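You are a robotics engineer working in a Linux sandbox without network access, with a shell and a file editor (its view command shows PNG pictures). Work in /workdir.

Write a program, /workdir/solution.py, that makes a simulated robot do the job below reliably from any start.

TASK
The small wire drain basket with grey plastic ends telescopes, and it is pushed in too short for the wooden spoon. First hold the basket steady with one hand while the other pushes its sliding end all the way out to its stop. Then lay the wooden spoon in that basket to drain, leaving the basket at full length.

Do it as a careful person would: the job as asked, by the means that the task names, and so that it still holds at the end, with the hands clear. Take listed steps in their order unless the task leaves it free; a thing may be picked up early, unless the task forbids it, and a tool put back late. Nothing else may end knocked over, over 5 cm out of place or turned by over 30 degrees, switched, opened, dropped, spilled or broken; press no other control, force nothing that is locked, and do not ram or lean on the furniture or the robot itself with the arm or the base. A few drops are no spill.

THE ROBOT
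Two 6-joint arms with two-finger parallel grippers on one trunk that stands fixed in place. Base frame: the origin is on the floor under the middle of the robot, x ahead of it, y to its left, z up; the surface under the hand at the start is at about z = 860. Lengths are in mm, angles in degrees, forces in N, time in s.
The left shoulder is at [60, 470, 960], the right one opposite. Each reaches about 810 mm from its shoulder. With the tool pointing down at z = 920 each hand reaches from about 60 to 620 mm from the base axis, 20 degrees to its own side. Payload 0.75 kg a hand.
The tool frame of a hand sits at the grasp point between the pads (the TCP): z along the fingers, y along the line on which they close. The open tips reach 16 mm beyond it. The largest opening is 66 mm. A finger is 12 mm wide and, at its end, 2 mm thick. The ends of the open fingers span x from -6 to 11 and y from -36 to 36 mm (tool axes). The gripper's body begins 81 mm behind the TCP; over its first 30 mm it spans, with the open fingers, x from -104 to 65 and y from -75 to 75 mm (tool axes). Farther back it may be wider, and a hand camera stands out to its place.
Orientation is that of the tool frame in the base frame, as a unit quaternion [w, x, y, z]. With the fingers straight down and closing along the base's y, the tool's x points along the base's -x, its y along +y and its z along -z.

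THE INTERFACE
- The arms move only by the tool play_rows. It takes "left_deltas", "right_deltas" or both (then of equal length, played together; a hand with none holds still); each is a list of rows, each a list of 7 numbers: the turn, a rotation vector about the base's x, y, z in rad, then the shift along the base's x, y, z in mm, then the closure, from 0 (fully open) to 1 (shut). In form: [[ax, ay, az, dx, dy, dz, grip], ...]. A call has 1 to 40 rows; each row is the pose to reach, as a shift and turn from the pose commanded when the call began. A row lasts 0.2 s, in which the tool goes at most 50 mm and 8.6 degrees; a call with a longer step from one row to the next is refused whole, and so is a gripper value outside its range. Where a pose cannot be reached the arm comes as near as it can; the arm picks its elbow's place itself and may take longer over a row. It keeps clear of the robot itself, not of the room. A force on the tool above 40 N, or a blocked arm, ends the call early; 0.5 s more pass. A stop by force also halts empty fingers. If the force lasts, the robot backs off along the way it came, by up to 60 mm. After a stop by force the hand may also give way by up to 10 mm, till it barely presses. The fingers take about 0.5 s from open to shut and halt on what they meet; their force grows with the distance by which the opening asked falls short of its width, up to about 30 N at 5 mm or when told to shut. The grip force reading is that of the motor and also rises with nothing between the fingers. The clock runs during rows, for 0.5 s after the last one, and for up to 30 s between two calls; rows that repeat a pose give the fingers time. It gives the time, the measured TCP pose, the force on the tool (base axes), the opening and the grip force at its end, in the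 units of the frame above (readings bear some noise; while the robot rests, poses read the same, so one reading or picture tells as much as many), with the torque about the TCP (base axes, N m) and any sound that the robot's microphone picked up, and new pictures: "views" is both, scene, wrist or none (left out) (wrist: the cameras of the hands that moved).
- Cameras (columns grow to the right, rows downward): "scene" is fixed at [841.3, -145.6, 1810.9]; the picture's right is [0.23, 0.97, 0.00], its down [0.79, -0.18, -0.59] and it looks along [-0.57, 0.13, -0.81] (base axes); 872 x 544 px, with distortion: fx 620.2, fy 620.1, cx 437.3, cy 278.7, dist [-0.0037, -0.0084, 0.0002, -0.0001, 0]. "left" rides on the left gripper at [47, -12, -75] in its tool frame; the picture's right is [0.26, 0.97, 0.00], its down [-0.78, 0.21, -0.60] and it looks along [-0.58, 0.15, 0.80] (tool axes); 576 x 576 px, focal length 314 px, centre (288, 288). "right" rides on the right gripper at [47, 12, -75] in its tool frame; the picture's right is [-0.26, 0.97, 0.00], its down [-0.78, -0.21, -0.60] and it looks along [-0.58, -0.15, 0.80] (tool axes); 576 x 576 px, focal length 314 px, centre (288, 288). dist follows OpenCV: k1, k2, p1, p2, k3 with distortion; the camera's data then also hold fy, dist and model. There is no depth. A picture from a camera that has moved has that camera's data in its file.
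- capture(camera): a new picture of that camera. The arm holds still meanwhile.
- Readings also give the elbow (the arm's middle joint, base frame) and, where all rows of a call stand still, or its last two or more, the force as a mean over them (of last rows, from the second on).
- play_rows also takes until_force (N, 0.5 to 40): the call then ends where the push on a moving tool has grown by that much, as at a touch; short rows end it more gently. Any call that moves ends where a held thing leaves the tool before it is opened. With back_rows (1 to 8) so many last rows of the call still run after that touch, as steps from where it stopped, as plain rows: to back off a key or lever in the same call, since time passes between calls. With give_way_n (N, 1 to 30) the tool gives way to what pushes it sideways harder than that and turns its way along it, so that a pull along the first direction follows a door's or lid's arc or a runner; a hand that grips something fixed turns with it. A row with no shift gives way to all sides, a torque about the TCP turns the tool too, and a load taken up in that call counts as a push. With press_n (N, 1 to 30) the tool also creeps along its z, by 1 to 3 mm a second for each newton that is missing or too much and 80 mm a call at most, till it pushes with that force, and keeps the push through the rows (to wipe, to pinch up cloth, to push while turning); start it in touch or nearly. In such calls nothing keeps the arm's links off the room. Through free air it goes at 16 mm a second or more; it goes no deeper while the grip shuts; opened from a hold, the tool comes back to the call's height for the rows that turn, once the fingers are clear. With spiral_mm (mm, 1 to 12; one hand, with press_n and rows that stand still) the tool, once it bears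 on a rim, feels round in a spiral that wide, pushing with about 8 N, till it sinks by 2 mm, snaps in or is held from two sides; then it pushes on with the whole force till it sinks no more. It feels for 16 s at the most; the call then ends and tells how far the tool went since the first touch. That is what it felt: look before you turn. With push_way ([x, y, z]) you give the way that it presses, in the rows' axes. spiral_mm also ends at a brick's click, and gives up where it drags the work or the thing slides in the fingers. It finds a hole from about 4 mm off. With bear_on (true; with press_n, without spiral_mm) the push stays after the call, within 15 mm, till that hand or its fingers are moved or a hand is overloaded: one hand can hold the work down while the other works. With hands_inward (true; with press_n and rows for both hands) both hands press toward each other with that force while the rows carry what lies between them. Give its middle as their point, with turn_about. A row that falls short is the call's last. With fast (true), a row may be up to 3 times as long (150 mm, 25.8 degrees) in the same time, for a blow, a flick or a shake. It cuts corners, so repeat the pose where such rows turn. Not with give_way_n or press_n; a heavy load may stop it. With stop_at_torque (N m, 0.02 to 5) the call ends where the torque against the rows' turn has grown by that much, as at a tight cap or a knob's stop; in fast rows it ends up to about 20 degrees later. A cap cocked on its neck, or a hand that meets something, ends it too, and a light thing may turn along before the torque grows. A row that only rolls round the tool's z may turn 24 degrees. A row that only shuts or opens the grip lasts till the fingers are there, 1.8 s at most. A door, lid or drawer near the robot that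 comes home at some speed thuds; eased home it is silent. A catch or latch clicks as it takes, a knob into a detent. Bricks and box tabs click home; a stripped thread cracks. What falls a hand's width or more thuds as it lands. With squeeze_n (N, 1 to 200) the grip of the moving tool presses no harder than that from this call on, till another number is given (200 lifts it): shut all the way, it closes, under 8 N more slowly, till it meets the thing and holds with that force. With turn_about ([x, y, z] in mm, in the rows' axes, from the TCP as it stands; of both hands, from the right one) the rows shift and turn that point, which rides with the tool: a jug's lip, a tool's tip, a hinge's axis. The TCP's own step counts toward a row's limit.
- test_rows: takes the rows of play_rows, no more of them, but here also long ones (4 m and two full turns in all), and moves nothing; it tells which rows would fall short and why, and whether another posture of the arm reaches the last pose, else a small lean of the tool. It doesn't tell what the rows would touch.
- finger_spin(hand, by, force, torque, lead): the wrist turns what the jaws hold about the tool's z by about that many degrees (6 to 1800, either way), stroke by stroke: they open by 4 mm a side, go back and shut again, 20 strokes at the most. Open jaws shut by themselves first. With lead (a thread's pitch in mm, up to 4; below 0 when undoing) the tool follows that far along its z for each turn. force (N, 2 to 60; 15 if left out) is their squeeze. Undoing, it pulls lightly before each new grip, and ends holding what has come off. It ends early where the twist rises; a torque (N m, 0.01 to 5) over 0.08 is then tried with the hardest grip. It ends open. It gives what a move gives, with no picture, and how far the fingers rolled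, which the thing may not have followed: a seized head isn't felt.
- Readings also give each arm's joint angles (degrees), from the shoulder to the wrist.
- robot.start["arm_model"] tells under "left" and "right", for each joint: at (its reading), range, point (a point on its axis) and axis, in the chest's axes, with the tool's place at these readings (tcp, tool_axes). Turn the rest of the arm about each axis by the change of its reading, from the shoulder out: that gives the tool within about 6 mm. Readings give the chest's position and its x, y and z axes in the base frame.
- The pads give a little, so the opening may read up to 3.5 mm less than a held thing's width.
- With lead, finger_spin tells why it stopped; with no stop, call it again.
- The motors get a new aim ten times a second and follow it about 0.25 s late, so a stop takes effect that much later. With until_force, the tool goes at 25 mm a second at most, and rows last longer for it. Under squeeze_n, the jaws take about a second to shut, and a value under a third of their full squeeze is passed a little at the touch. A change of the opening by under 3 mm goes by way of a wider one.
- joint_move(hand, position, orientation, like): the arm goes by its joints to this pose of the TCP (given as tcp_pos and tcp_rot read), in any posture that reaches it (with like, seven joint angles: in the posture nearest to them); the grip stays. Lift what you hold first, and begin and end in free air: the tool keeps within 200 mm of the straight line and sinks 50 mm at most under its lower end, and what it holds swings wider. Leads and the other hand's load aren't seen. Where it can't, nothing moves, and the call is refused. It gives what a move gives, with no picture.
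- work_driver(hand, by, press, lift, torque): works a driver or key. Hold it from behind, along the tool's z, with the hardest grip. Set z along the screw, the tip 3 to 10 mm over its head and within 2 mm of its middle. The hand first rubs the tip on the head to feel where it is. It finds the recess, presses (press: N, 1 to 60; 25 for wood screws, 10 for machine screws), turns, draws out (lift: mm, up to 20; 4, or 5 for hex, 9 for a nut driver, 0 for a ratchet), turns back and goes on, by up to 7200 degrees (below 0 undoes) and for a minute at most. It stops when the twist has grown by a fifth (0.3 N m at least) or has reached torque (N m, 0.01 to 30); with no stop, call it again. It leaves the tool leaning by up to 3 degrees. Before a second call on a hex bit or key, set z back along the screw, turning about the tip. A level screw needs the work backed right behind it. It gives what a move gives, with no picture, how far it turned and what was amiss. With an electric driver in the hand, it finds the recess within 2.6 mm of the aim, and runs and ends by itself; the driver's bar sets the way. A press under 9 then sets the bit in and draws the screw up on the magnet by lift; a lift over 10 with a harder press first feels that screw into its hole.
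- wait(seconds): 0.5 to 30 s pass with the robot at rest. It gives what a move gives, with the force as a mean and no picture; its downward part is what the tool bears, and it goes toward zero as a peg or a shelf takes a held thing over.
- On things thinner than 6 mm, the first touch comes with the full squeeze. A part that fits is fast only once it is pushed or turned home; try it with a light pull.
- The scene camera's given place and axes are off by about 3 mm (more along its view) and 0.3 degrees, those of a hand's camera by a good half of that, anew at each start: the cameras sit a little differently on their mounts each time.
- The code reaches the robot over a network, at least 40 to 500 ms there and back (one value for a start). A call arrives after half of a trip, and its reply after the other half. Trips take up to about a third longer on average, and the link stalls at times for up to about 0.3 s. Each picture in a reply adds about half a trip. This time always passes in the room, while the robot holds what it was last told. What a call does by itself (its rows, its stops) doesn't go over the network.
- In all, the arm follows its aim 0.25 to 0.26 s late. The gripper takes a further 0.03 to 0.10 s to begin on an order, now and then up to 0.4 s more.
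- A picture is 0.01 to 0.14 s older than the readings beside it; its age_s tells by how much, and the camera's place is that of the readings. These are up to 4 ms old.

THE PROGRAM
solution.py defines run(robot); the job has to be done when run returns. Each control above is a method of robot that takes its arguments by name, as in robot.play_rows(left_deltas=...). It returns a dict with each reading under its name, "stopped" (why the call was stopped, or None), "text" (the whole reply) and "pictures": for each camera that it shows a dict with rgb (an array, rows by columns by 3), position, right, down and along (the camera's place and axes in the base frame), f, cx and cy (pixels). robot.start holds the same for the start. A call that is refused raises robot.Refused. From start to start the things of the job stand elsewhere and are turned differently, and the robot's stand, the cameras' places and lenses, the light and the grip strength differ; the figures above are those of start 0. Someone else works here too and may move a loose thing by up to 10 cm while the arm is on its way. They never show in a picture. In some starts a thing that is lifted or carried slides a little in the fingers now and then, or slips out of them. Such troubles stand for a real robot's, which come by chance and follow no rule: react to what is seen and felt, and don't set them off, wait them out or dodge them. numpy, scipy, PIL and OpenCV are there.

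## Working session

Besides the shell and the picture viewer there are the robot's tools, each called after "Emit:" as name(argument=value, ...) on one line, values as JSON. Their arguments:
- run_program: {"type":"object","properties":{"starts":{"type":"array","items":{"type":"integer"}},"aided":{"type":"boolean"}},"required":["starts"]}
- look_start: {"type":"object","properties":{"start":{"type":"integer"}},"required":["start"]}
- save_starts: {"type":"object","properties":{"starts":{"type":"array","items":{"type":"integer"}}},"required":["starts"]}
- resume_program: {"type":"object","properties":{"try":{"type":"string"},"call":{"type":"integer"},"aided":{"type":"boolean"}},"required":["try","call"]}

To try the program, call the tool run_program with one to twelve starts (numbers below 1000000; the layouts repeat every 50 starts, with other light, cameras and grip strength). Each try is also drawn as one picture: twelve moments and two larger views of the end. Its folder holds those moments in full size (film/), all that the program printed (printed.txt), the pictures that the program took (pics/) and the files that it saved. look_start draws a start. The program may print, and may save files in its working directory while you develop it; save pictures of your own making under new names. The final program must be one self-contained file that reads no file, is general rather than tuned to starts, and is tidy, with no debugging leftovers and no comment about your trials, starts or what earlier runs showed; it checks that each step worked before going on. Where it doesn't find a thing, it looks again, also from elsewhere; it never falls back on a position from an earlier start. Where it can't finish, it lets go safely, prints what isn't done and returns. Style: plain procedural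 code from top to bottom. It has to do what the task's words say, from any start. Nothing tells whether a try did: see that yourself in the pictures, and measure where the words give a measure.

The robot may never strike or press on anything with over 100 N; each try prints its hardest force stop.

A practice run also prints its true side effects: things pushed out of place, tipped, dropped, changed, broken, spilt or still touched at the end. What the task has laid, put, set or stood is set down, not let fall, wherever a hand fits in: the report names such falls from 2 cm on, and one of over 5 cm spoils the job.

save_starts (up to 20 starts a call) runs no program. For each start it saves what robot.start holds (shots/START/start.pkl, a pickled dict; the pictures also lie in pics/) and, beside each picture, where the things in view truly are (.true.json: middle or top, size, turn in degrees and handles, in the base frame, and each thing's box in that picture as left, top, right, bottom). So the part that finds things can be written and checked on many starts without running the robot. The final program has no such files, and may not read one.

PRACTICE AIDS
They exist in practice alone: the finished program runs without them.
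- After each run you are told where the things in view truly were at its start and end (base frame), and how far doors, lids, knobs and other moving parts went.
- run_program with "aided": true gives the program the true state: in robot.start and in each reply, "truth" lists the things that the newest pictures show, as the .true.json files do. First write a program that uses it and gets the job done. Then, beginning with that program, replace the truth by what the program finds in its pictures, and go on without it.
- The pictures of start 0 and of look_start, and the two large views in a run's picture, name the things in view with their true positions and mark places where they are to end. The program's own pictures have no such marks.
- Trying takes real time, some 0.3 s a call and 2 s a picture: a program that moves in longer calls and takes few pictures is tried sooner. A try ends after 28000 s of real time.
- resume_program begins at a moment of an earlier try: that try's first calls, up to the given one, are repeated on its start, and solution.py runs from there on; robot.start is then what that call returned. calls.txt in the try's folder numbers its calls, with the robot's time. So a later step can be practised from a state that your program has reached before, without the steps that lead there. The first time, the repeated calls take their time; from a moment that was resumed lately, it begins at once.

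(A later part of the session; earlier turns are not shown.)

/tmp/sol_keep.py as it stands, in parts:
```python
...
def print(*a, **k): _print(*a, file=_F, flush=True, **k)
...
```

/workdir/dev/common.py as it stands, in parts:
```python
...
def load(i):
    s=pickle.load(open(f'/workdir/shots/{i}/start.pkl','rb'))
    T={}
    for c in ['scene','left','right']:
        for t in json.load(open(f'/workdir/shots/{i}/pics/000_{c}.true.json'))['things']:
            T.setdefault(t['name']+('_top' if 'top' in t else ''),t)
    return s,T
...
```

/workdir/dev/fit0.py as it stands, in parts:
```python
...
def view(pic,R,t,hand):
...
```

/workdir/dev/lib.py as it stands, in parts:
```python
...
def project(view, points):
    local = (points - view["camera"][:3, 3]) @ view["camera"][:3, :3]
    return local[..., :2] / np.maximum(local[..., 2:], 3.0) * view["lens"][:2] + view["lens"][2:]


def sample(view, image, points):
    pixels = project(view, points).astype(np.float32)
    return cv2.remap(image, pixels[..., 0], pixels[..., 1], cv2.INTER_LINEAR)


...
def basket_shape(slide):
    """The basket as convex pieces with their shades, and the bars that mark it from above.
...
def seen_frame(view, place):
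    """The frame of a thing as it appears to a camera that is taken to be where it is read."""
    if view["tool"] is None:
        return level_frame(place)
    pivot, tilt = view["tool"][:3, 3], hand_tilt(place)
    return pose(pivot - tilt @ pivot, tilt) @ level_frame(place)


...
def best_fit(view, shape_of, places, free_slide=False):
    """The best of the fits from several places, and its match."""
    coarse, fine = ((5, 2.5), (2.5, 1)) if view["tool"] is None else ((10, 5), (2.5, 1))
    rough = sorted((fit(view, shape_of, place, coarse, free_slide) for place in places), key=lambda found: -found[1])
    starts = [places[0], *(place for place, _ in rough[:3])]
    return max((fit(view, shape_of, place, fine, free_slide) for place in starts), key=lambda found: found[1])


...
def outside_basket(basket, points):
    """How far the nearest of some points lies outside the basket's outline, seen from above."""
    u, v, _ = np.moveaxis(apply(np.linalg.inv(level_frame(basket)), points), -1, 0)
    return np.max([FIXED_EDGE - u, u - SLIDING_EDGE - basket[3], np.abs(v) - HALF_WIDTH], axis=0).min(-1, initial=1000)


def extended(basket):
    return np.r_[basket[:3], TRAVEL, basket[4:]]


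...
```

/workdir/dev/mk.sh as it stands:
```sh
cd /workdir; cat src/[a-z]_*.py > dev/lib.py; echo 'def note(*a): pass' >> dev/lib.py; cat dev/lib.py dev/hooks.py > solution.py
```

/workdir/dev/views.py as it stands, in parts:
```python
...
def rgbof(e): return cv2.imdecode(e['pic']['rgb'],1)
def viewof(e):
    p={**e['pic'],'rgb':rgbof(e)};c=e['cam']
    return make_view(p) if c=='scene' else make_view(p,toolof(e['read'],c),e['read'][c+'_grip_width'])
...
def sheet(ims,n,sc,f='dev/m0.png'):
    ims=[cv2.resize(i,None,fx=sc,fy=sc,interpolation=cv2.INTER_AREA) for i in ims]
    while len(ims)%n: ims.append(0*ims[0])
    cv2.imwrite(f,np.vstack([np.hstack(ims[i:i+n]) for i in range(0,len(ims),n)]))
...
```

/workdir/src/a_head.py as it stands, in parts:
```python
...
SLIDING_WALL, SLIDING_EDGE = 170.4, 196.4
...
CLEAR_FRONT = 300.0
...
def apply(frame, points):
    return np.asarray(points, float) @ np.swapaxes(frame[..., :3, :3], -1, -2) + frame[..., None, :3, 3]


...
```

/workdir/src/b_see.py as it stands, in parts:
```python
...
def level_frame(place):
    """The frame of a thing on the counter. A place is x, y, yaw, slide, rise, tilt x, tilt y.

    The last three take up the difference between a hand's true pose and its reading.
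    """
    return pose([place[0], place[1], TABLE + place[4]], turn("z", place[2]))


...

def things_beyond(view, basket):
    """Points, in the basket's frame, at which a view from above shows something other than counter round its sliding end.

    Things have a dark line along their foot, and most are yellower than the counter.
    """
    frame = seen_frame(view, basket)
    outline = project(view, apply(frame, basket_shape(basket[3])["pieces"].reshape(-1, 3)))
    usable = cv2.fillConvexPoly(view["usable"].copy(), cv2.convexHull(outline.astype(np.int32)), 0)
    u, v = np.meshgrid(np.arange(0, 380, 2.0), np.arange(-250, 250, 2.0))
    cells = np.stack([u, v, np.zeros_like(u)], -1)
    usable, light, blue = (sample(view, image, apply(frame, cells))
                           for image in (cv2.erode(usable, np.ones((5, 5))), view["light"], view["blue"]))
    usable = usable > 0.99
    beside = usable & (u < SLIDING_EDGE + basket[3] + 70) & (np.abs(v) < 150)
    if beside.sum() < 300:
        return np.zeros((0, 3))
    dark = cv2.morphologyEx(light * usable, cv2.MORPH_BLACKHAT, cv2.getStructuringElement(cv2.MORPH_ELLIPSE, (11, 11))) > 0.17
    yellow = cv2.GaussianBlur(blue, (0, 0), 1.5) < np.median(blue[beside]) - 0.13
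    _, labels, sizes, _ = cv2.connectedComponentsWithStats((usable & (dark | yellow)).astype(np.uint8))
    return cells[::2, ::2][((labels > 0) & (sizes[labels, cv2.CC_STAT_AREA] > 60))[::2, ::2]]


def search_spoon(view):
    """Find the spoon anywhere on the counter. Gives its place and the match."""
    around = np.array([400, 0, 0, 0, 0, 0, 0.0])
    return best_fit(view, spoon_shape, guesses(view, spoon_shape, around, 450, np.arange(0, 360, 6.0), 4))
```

```bash
cd /workdir && cat > dev/t_obs3.py <<'E'
import sys; sys.path.insert(0,'dev')
from views import *
S=pickle.load(open('dev/surveys.pkl','rb'))
def maps(e):
    V=viewof(e);pl=e['place'];frame=seen_frame(V,pl)
    outline = project(V, apply(frame, basket_shape(pl[3])["pieces"].reshape(-1, 3)))
    usable = cv2.fillConvexPoly(V["usable"].copy(), cv2.convexHull(outline.astype(np.int32)), 0)
    u, v = np.meshgrid(np.arange(-100, 380, 2.0), np.arange(-250, 250, 2.0))
    cells = np.stack([u, v, np.zeros_like(u)], -1);P=apply(frame,cells)
    rgb=cv2.GaussianBlur(cv2.resize(rgbof(e).astype(np.float32),None,fx=.5,fy=.5,interpolation=cv2.INTER_AREA),(0,0),.6)
    return u,v,sample(V,cv2.erode(usable,np.ones((5,5))),P)>.99,sample(V,rgb,P),pl
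if __name__=='__main__':
    ims=[]
    for k in map(int,sys.argv[1:]):
        u,v,us,rgb,pl=maps(S[k]);L=np.log(rgb+8);print(k,S[k]['run'],pl.round(0))
        ref=us&(u<170+pl[3])&(np.abs(v)<170)
        row=[rgb[...,::-1]]
        for a in (L[...,2]-L[...,0],L[...,2]-L[...,1]):
            a=cv2.GaussianBlur(a,(0,0),1);a=a-np.median(a[ref]);row.append(np.dstack([np.clip(128+a*640,0,255)]*3))
        g=sum(np.hypot(cv2.Sobel(L[...,c],-1,1,0),cv2.Sobel(L[...,c],-1,0,1))/8 for c in range(3))/3
        row.append(np.dstack([np.clip(g*2500,0,255)]*3))
        for r in row[1:]: r[~us]=(90,0,0)
        ims.append(np.hstack(row).astype(np.uint8))
    sheet(ims,2,0.9)
E
OMP_NUM_THREADS=1 python3 dev/t_obs3.py 91 92 93 95 0 8 9 1 99 100 2 4
```

```text
91 runs/021_start69 [414.  95. -33.   0.  -7.   2.   2.]
92 runs/021_start69 [489. 133. -49.   0.  -7.   3.   1.]
93 runs/021_start69 [418. 101. -53.  81.  -9.   4.   2.]
95 runs/021_start69 [402. 127. -55. 106.  -6.   3.   1.]
0 runs/013_start19 [413.  94. -33.   0.  -7.   3.   1.]
8 runs/014_start19 [415. 100. -33.   1.  -4.   1.   2.]
9 runs/014_start19 [410.  91. -33.   1.  -8.   3.   1.]
1 runs/013_start24 [411. 244. -30.   0. -30.  -5.   9.]
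99 runs/021_start74 [384. 230. -27.   1. -11.  -1.   3.]
100 runs/021_start77 [454. 125.   7.   0.  -7.   1.  -1.]
2 runs/013_start27 [454. 130.   7.  -0.  -7.  -0.  -1.]
4 runs/013_start32 [403. 188.  31.   0.  -7.  -2.   1.]
```

View /workdir/dev/m0.png

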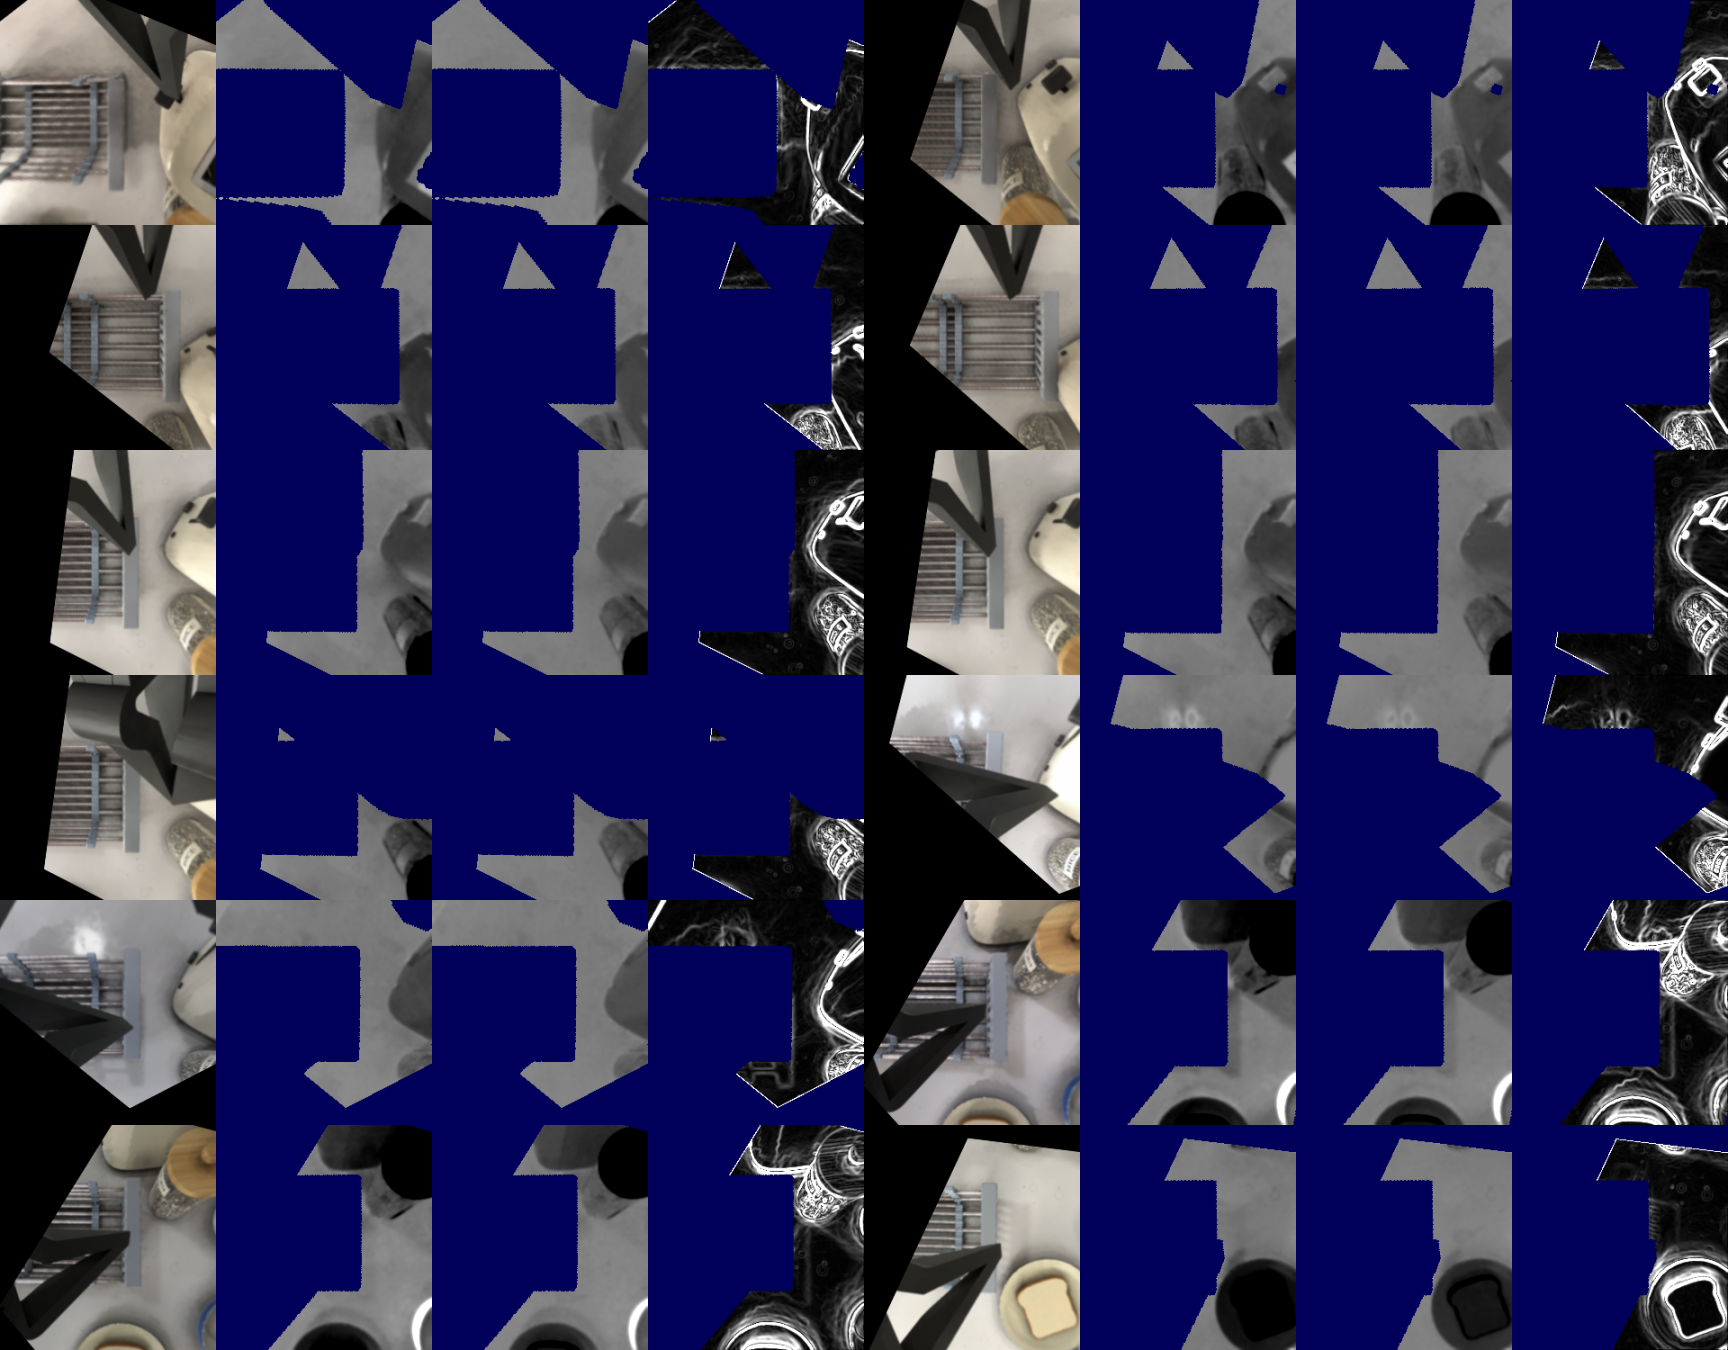

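```bash
cd /workdir && python3 - <<'E'
import re
p='src/b_see.py';s=open(p).read()
a=s.index('def things_beyond');b=s.index('def search_spoon')
s=s[:a]+'''def things_beyond(view, basket):
    """Points, in the basket's frame, at which a view from above shows something other than counter round its sliding end.

    Things have sharp outlines, and most are yellower than the counter.
    """
    frame = seen_frame(view, basket)
    outline = project(view, apply(frame, basket_shape(basket[3])["pieces"].reshape(-1, 3)))
    usable = cv2.fillConvexPoly(view["usable"].copy(), cv2.convexHull(outline.astype(np.int32)), 0)
    slope = np.hypot(cv2.Sobel(view["light"], -1, 1, 0), cv2.Sobel(view["light"], -1, 0, 1)) / 8
    u, v = np.meshgrid(np.arange(0, 420, 2.0), np.arange(-250, 250, 2.0))
    cells = np.stack([u, v, np.zeros_like(u)], -1)
    usable, slope, blue = (sample(view, image, apply(frame, cells))
                           for image in (cv2.erode(usable, np.ones((7, 7))), slope, cv2.GaussianBlur(view["blue"], (0, 0), 1.5)))
    usable = usable > 0.99
    beside = usable & (u < SLIDING_EDGE + basket[3] + 70) & (np.abs(v) < 150)
    if beside.sum() < 300:
        return np.zeros((0, 3))
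    marked = usable & ((slope > 0.07) | (blue < np.percentile(blue[beside], 80) - 0.11))
    _, labels, sizes, _ = cv2.connectedComponentsWithStats(marked.astype(np.uint8))
    return cells[::2, ::2][(marked & (sizes[labels, cv2.CC_STAT_AREA] > 60))[::2, ::2]]


'''+s[b:]
open(p,'w').write(s)
E
sh dev/mk.sh; cat > dev/t_obs4.py <<'E'
import sys; sys.path.insert(0,'dev')
from t_obs3 import *
ims=[]
for k in range(int(sys.argv[1]),min(int(sys.argv[2]),len(S))):
    e=S[k];u,v,us,rgb,pl=maps(e);im=rgb[...,::-1].astype(np.uint8).copy()
    P=things_beyond(viewof(e),pl);W=apply(level_frame(pl),P) if len(P) else P
    for p,w in zip(P,W): cv2.circle(im,(int((p[0]+100)/2),int((p[1]+250)/2)),0,(0,0,255) if w[0]>CLEAR_FRONT else (0,255,255),-1)
    cv2.rectangle(im,(int((196+pl[3]+100)/2),int((250-93)/2)),(203,int((250+93)/2)),(255,0,0),1)
    r=outside_basket(extended(pl),W[W[:,0]>CLEAR_FRONT])
    im=im[:,50:].copy();cv2.putText(im,f"{k} {e['run'][5:].replace('start','')} {r:.0f}",(2,12),0,.42,(0,255,0),1);ims.append(im)
sheet(ims,9,1)
E
OMP_NUM_THREADS=1 python3 dev/t_obs4.py 0 54
```

```text
(no output)
```

View /workdir/dev/m0.png

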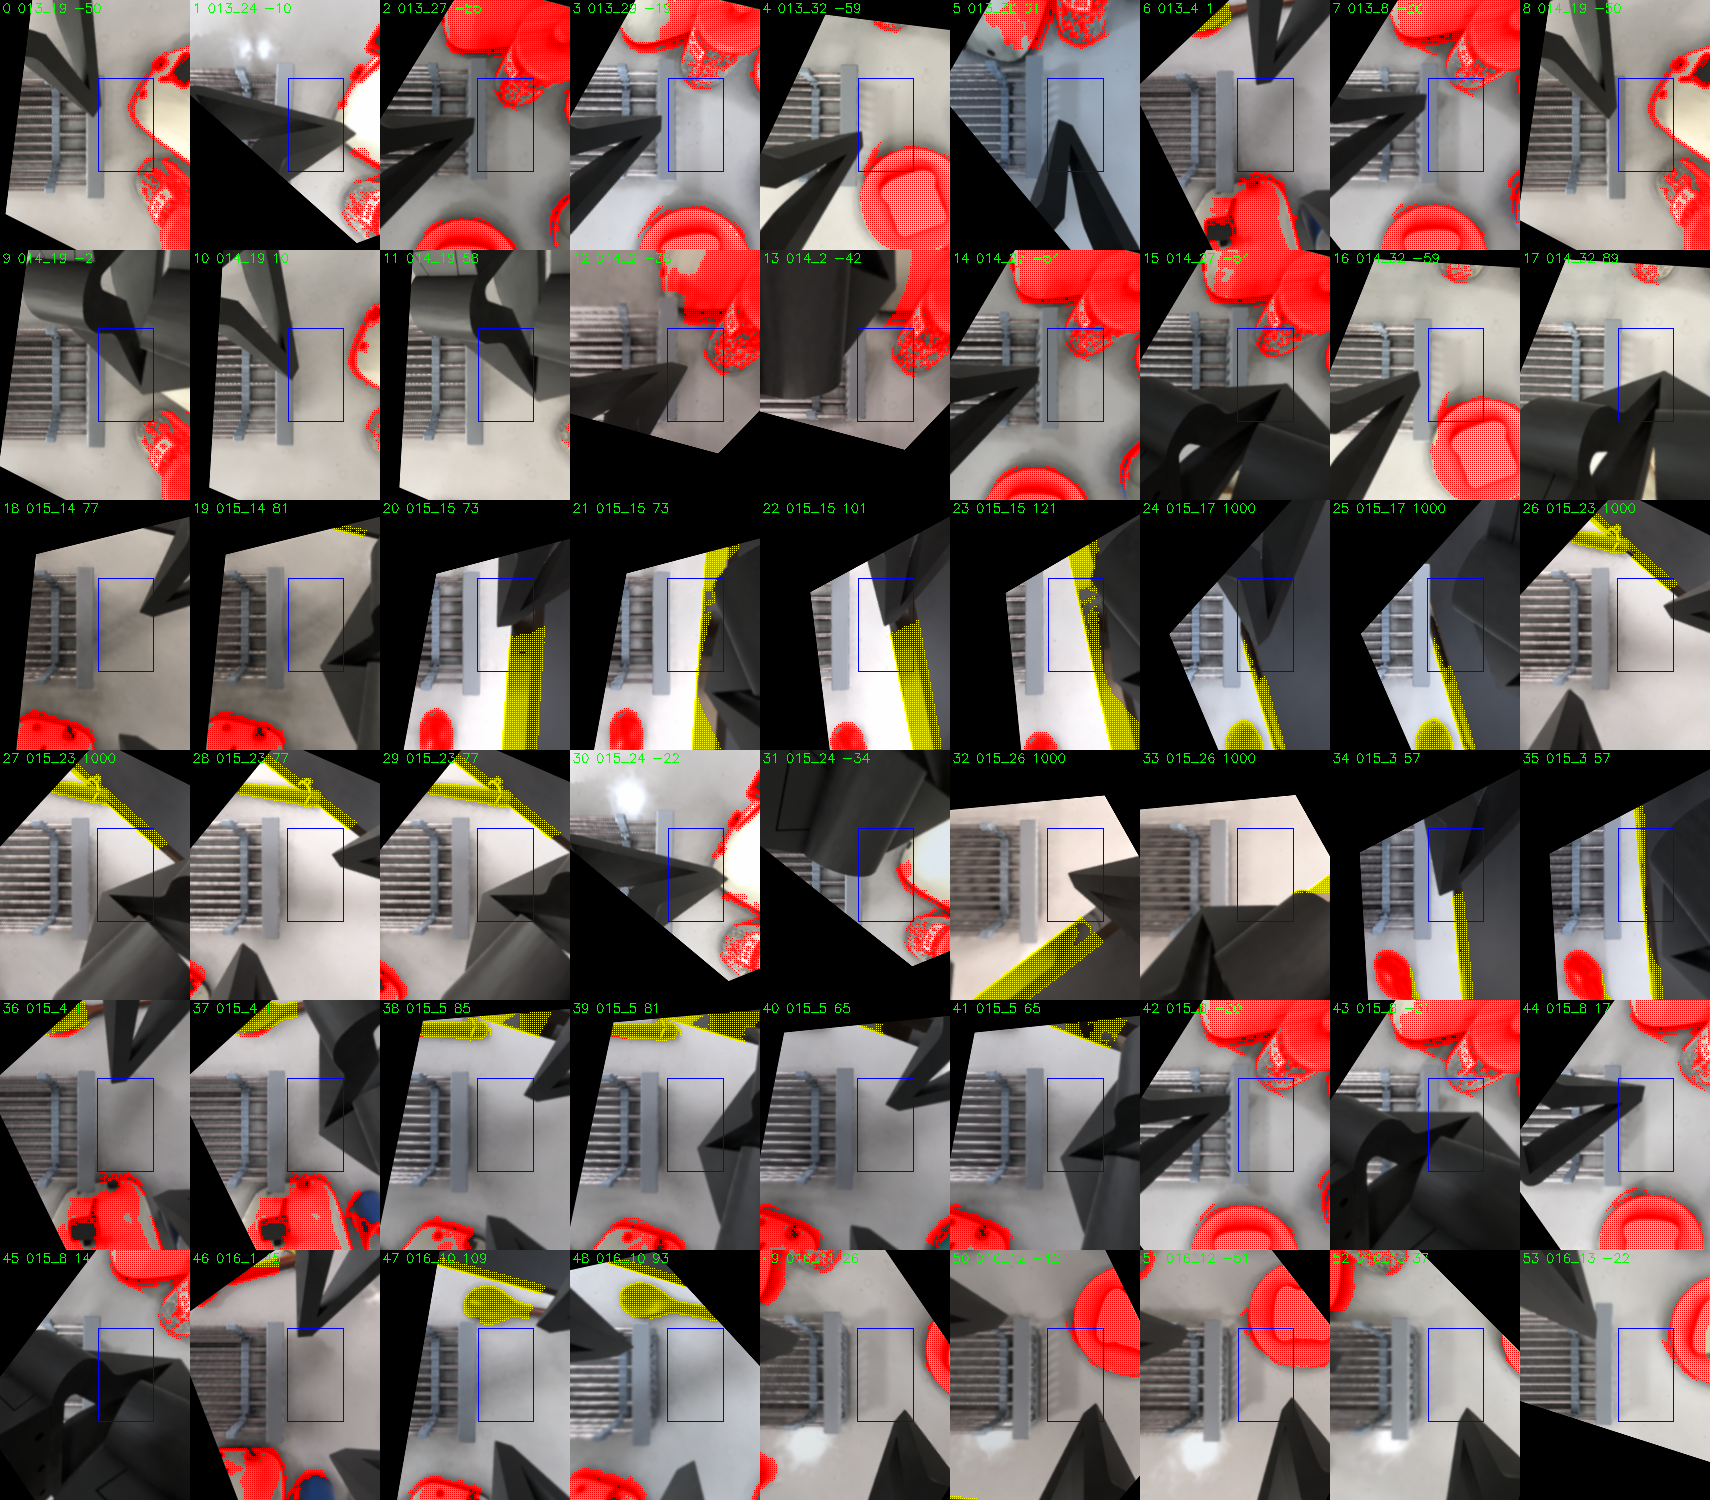

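```bash
cd /workdir && OMP_NUM_THREADS=1 python3 dev/t_obs4.py 54 108
```

```text
(no output)
```

View /workdir/dev/m0.png

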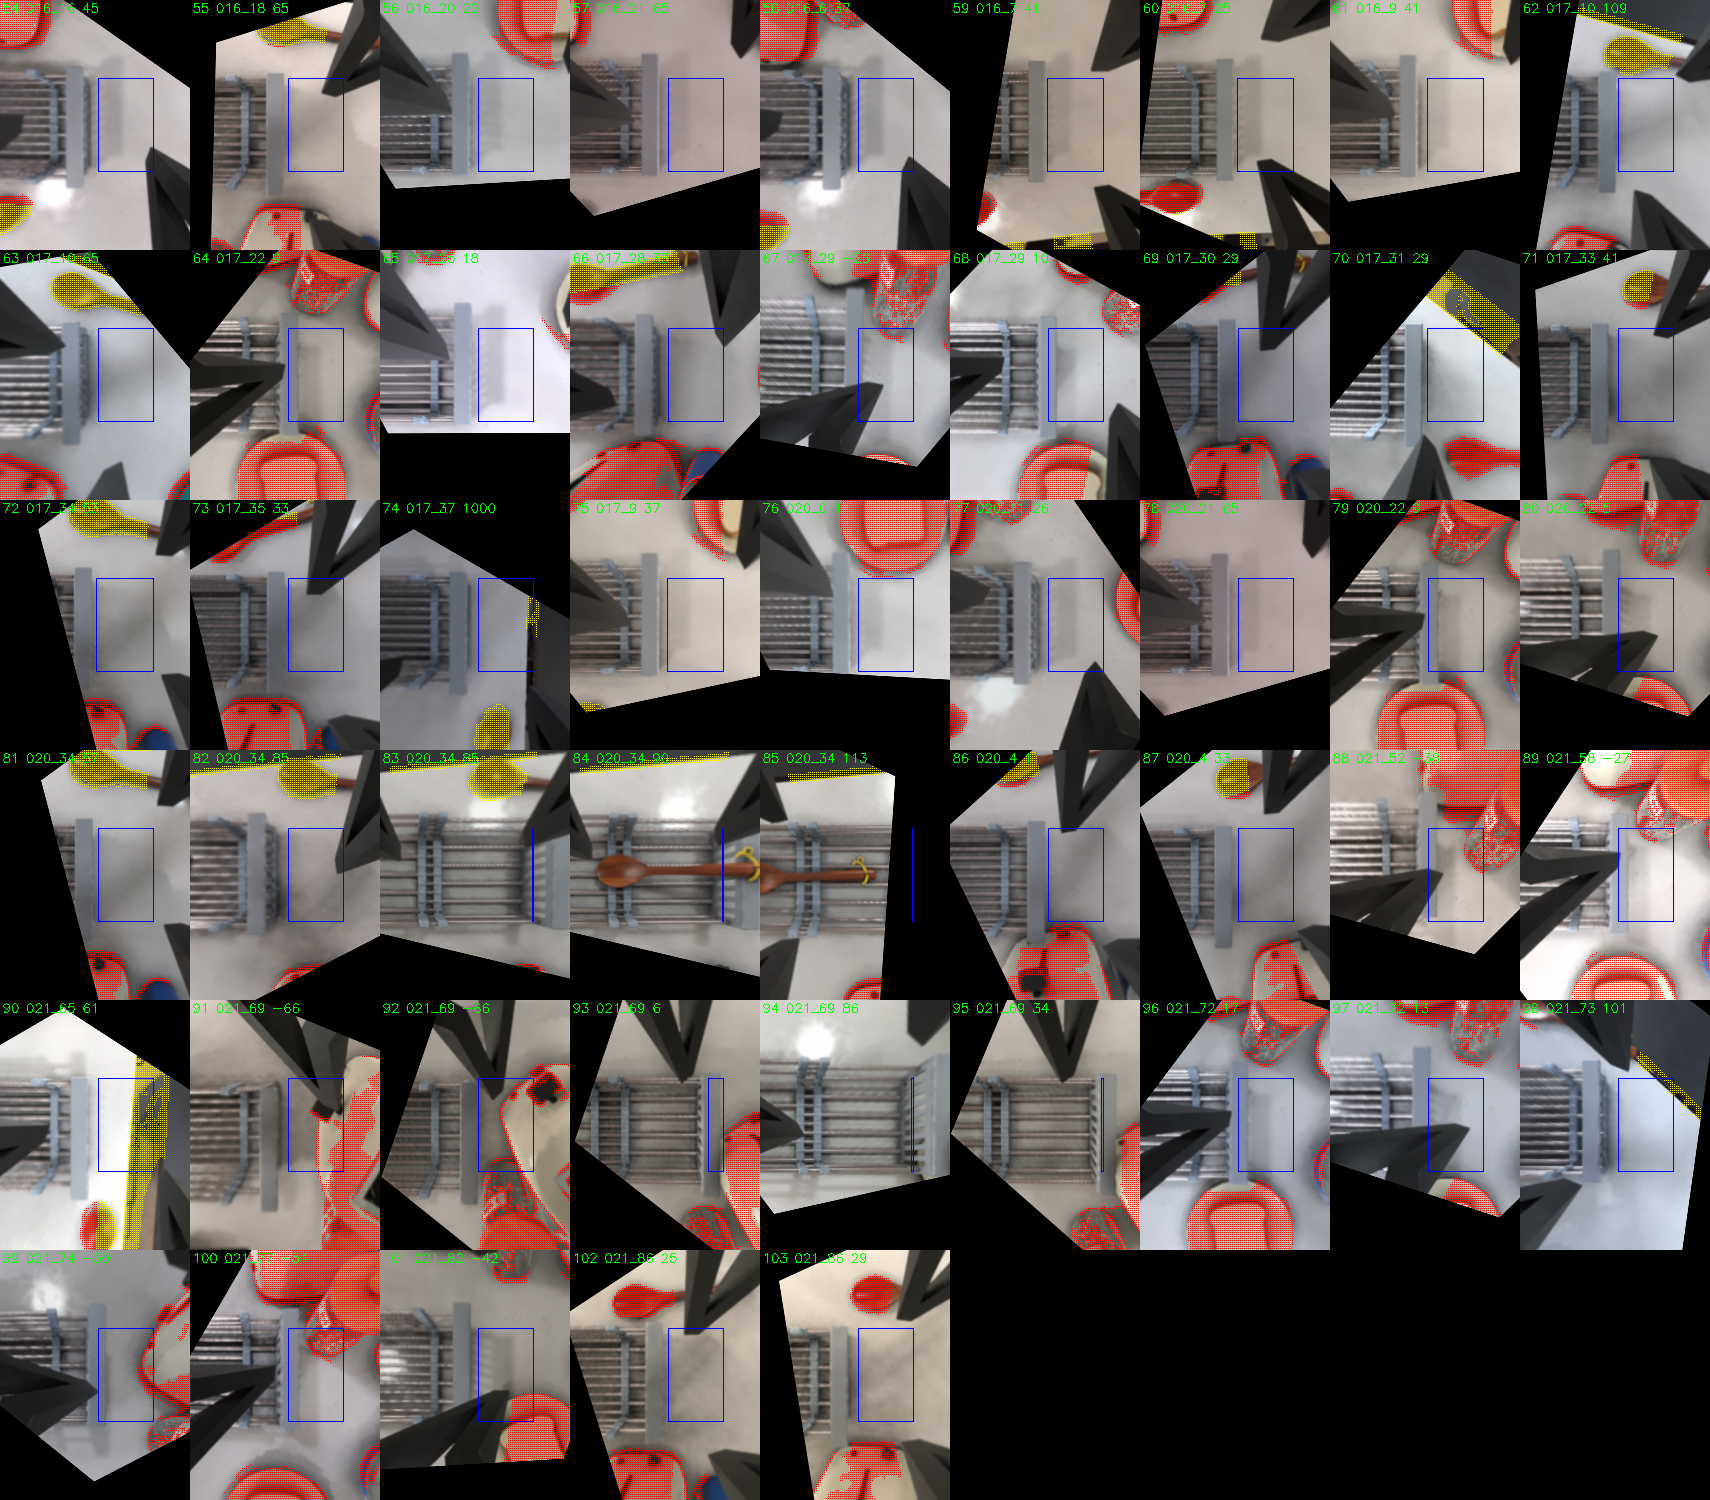

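```bash
cd /workdir && OMP_NUM_THREADS=1 python3 - <<'E'
import sys,glob,re; sys.path.insert(0,'dev')
from views import *
S=pickle.load(open('dev/surveys.pkl','rb'))
for k in (83,84,85,93,94,95):
    e=S[k];t=e['truth']['drain basket sliding end']['now']
    print(k,t,[round(best_fit(viewof(e),basket_shape,[np.r_[e['place'][:3],s,e['place'][4:]]],True)[0][3],1) for s in (t-4,t,t+3)])
sc=[];mv=[]
for f in sorted(glob.glob('runs/0[12]*_start*/debug.txt')):
    B=None;held=False;prev=None
    for l in open(f):
        m=re.search(r'\| B(-?\d+),(-?\d+),(-?\d+),(-?\d+)',l)
        if m:
            N=np.array(list(map(float,m.groups())))
            if B is not None and not held and np.hypot(*(N-B)[:2])>6: mv.append((f[5:-10],round(np.hypot(*(N-B)[:2])),N[2]-B[2],B[3]))
            B=N
        if l.startswith('held'): held=True
        if l.startswith('find_basket'):
            held=False
            v=l.split('[')[1].split(']');p=list(map(float,v[0].split()));mt=float(v[1].split()[0])
            if B is not None and B[3]==110 and mt>.5 and (f,round(p[3]))!=prev and int(f[5:8])>=16: sc.append(p[3]);prev=(f,round(p[3]))
print(np.sort(sc));print(mv)
E
```

```text
83 110.0 [np.float64(109.7), np.float64(109.7), np.float64(109.7)]
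84 110.0 [np.float64(109.7), np.float64(109.7), np.float64(109.6)]
85 110.0 [np.float64(109.5), np.float64(109.5), np.float64(109.5)]
93 81.0 [np.float64(81.6), np.float64(81.6), np.float64(81.7)]
94 106.8 [np.float64(106.2), np.float64(106.3), np.float64(106.2)]
95 106.8 [np.float64(107.1), np.float64(107.0), np.float64(106.9)]
[106.3 106.5 106.8 108.9 109.  109.3 109.3 109.3 109.3 109.3 109.3 109.3 109.4 109.4 109.4 109.5 109.5 109.5 109.5 109.5 109.6 109.7 109.7 109.8 109.8 109.8 109.8 109.9 109.9 109.9 110.  110.1 110.2
 110.2 110.3 110.3 110.4 110.6 111.1 111.1 111.3 111.4 111.4 111.4 111.5 111.5 111.6 111.9 112.1]
[('014_start19', 78, np.float64(8.0), np.float64(-0.0)), ('015_start15', 79, np.float64(-344.0), np.float64(-0.0)), ('015_start15', 7, np.float64(-2.0), np.float64(0.0)), ('015_start17', 6, np.float64(0.0), np.float64(-0.0)), ('015_start23', 54, np.float64(3.0), np.float64(-0.0)), ('015_start26', 8, np.float64(0.0), np.float64(110.0)), ('015_start3', 8, np.float64(0.0), np.float64(-0.0)), ('015_start5', 98, np.float64(-4.0), np.float64(-0.0)), ('015_start8', 85, np.float64(-5.0), np.float64(-0.0)), ('016_start10', 69, np.float64(-2.0), np.float64(-0.0)), ('016_start12', 61, np.float64(13.0), np.float64(-0.0)), ('016_start12', 6, np.float64(1.0), np.float64(110.0)), ('016_start13', 60, np.float64(-4.0), np.float64(-0.0)), ('016_start18', 6, np.float64(0.0), np.float64(110.0)), ('016_start21', 6, np.float64(0.0), np.float64(110.0)), ('016_start6', 9, np.float64(0.0), np.float64(110.0)), ('016_start7', 56, np.float64(-6.0), np.float64(-0.0)), ('017_start10', 91, np.float64(-7.0), np.float64(-0.0)), ('017_start25', 10, np.float64(2.0), np.float64(110.0)), ('017_start29', 96, np.float64(-13.0), np.float64(-0.0)), ('020_start0', 8, np.float64(1.0), np.float64(110.0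)), ('020_start34', 78, np.float64(6.0), np.float64(-0.0)), ('020_start34', 10, np.float64(-1.0), np.float64(110.0)), ('020_start34', 11, np.float64(0.0), np.float64(110.0)), ('020_start4', 95, np.float64(5.0), np.float64(-0.0)), ('021_start65', 14, np.float64(0.0), np.float64(-0.0)), ('021_start69', 85, np.float64(-16.0), np.float64(-0.0)), ('021_start73', 11, np.float64(-2.0), np.float64(-0.0)), ('021_start86', 92, np.float64(-3.0), np.float64(-0.0))]
```

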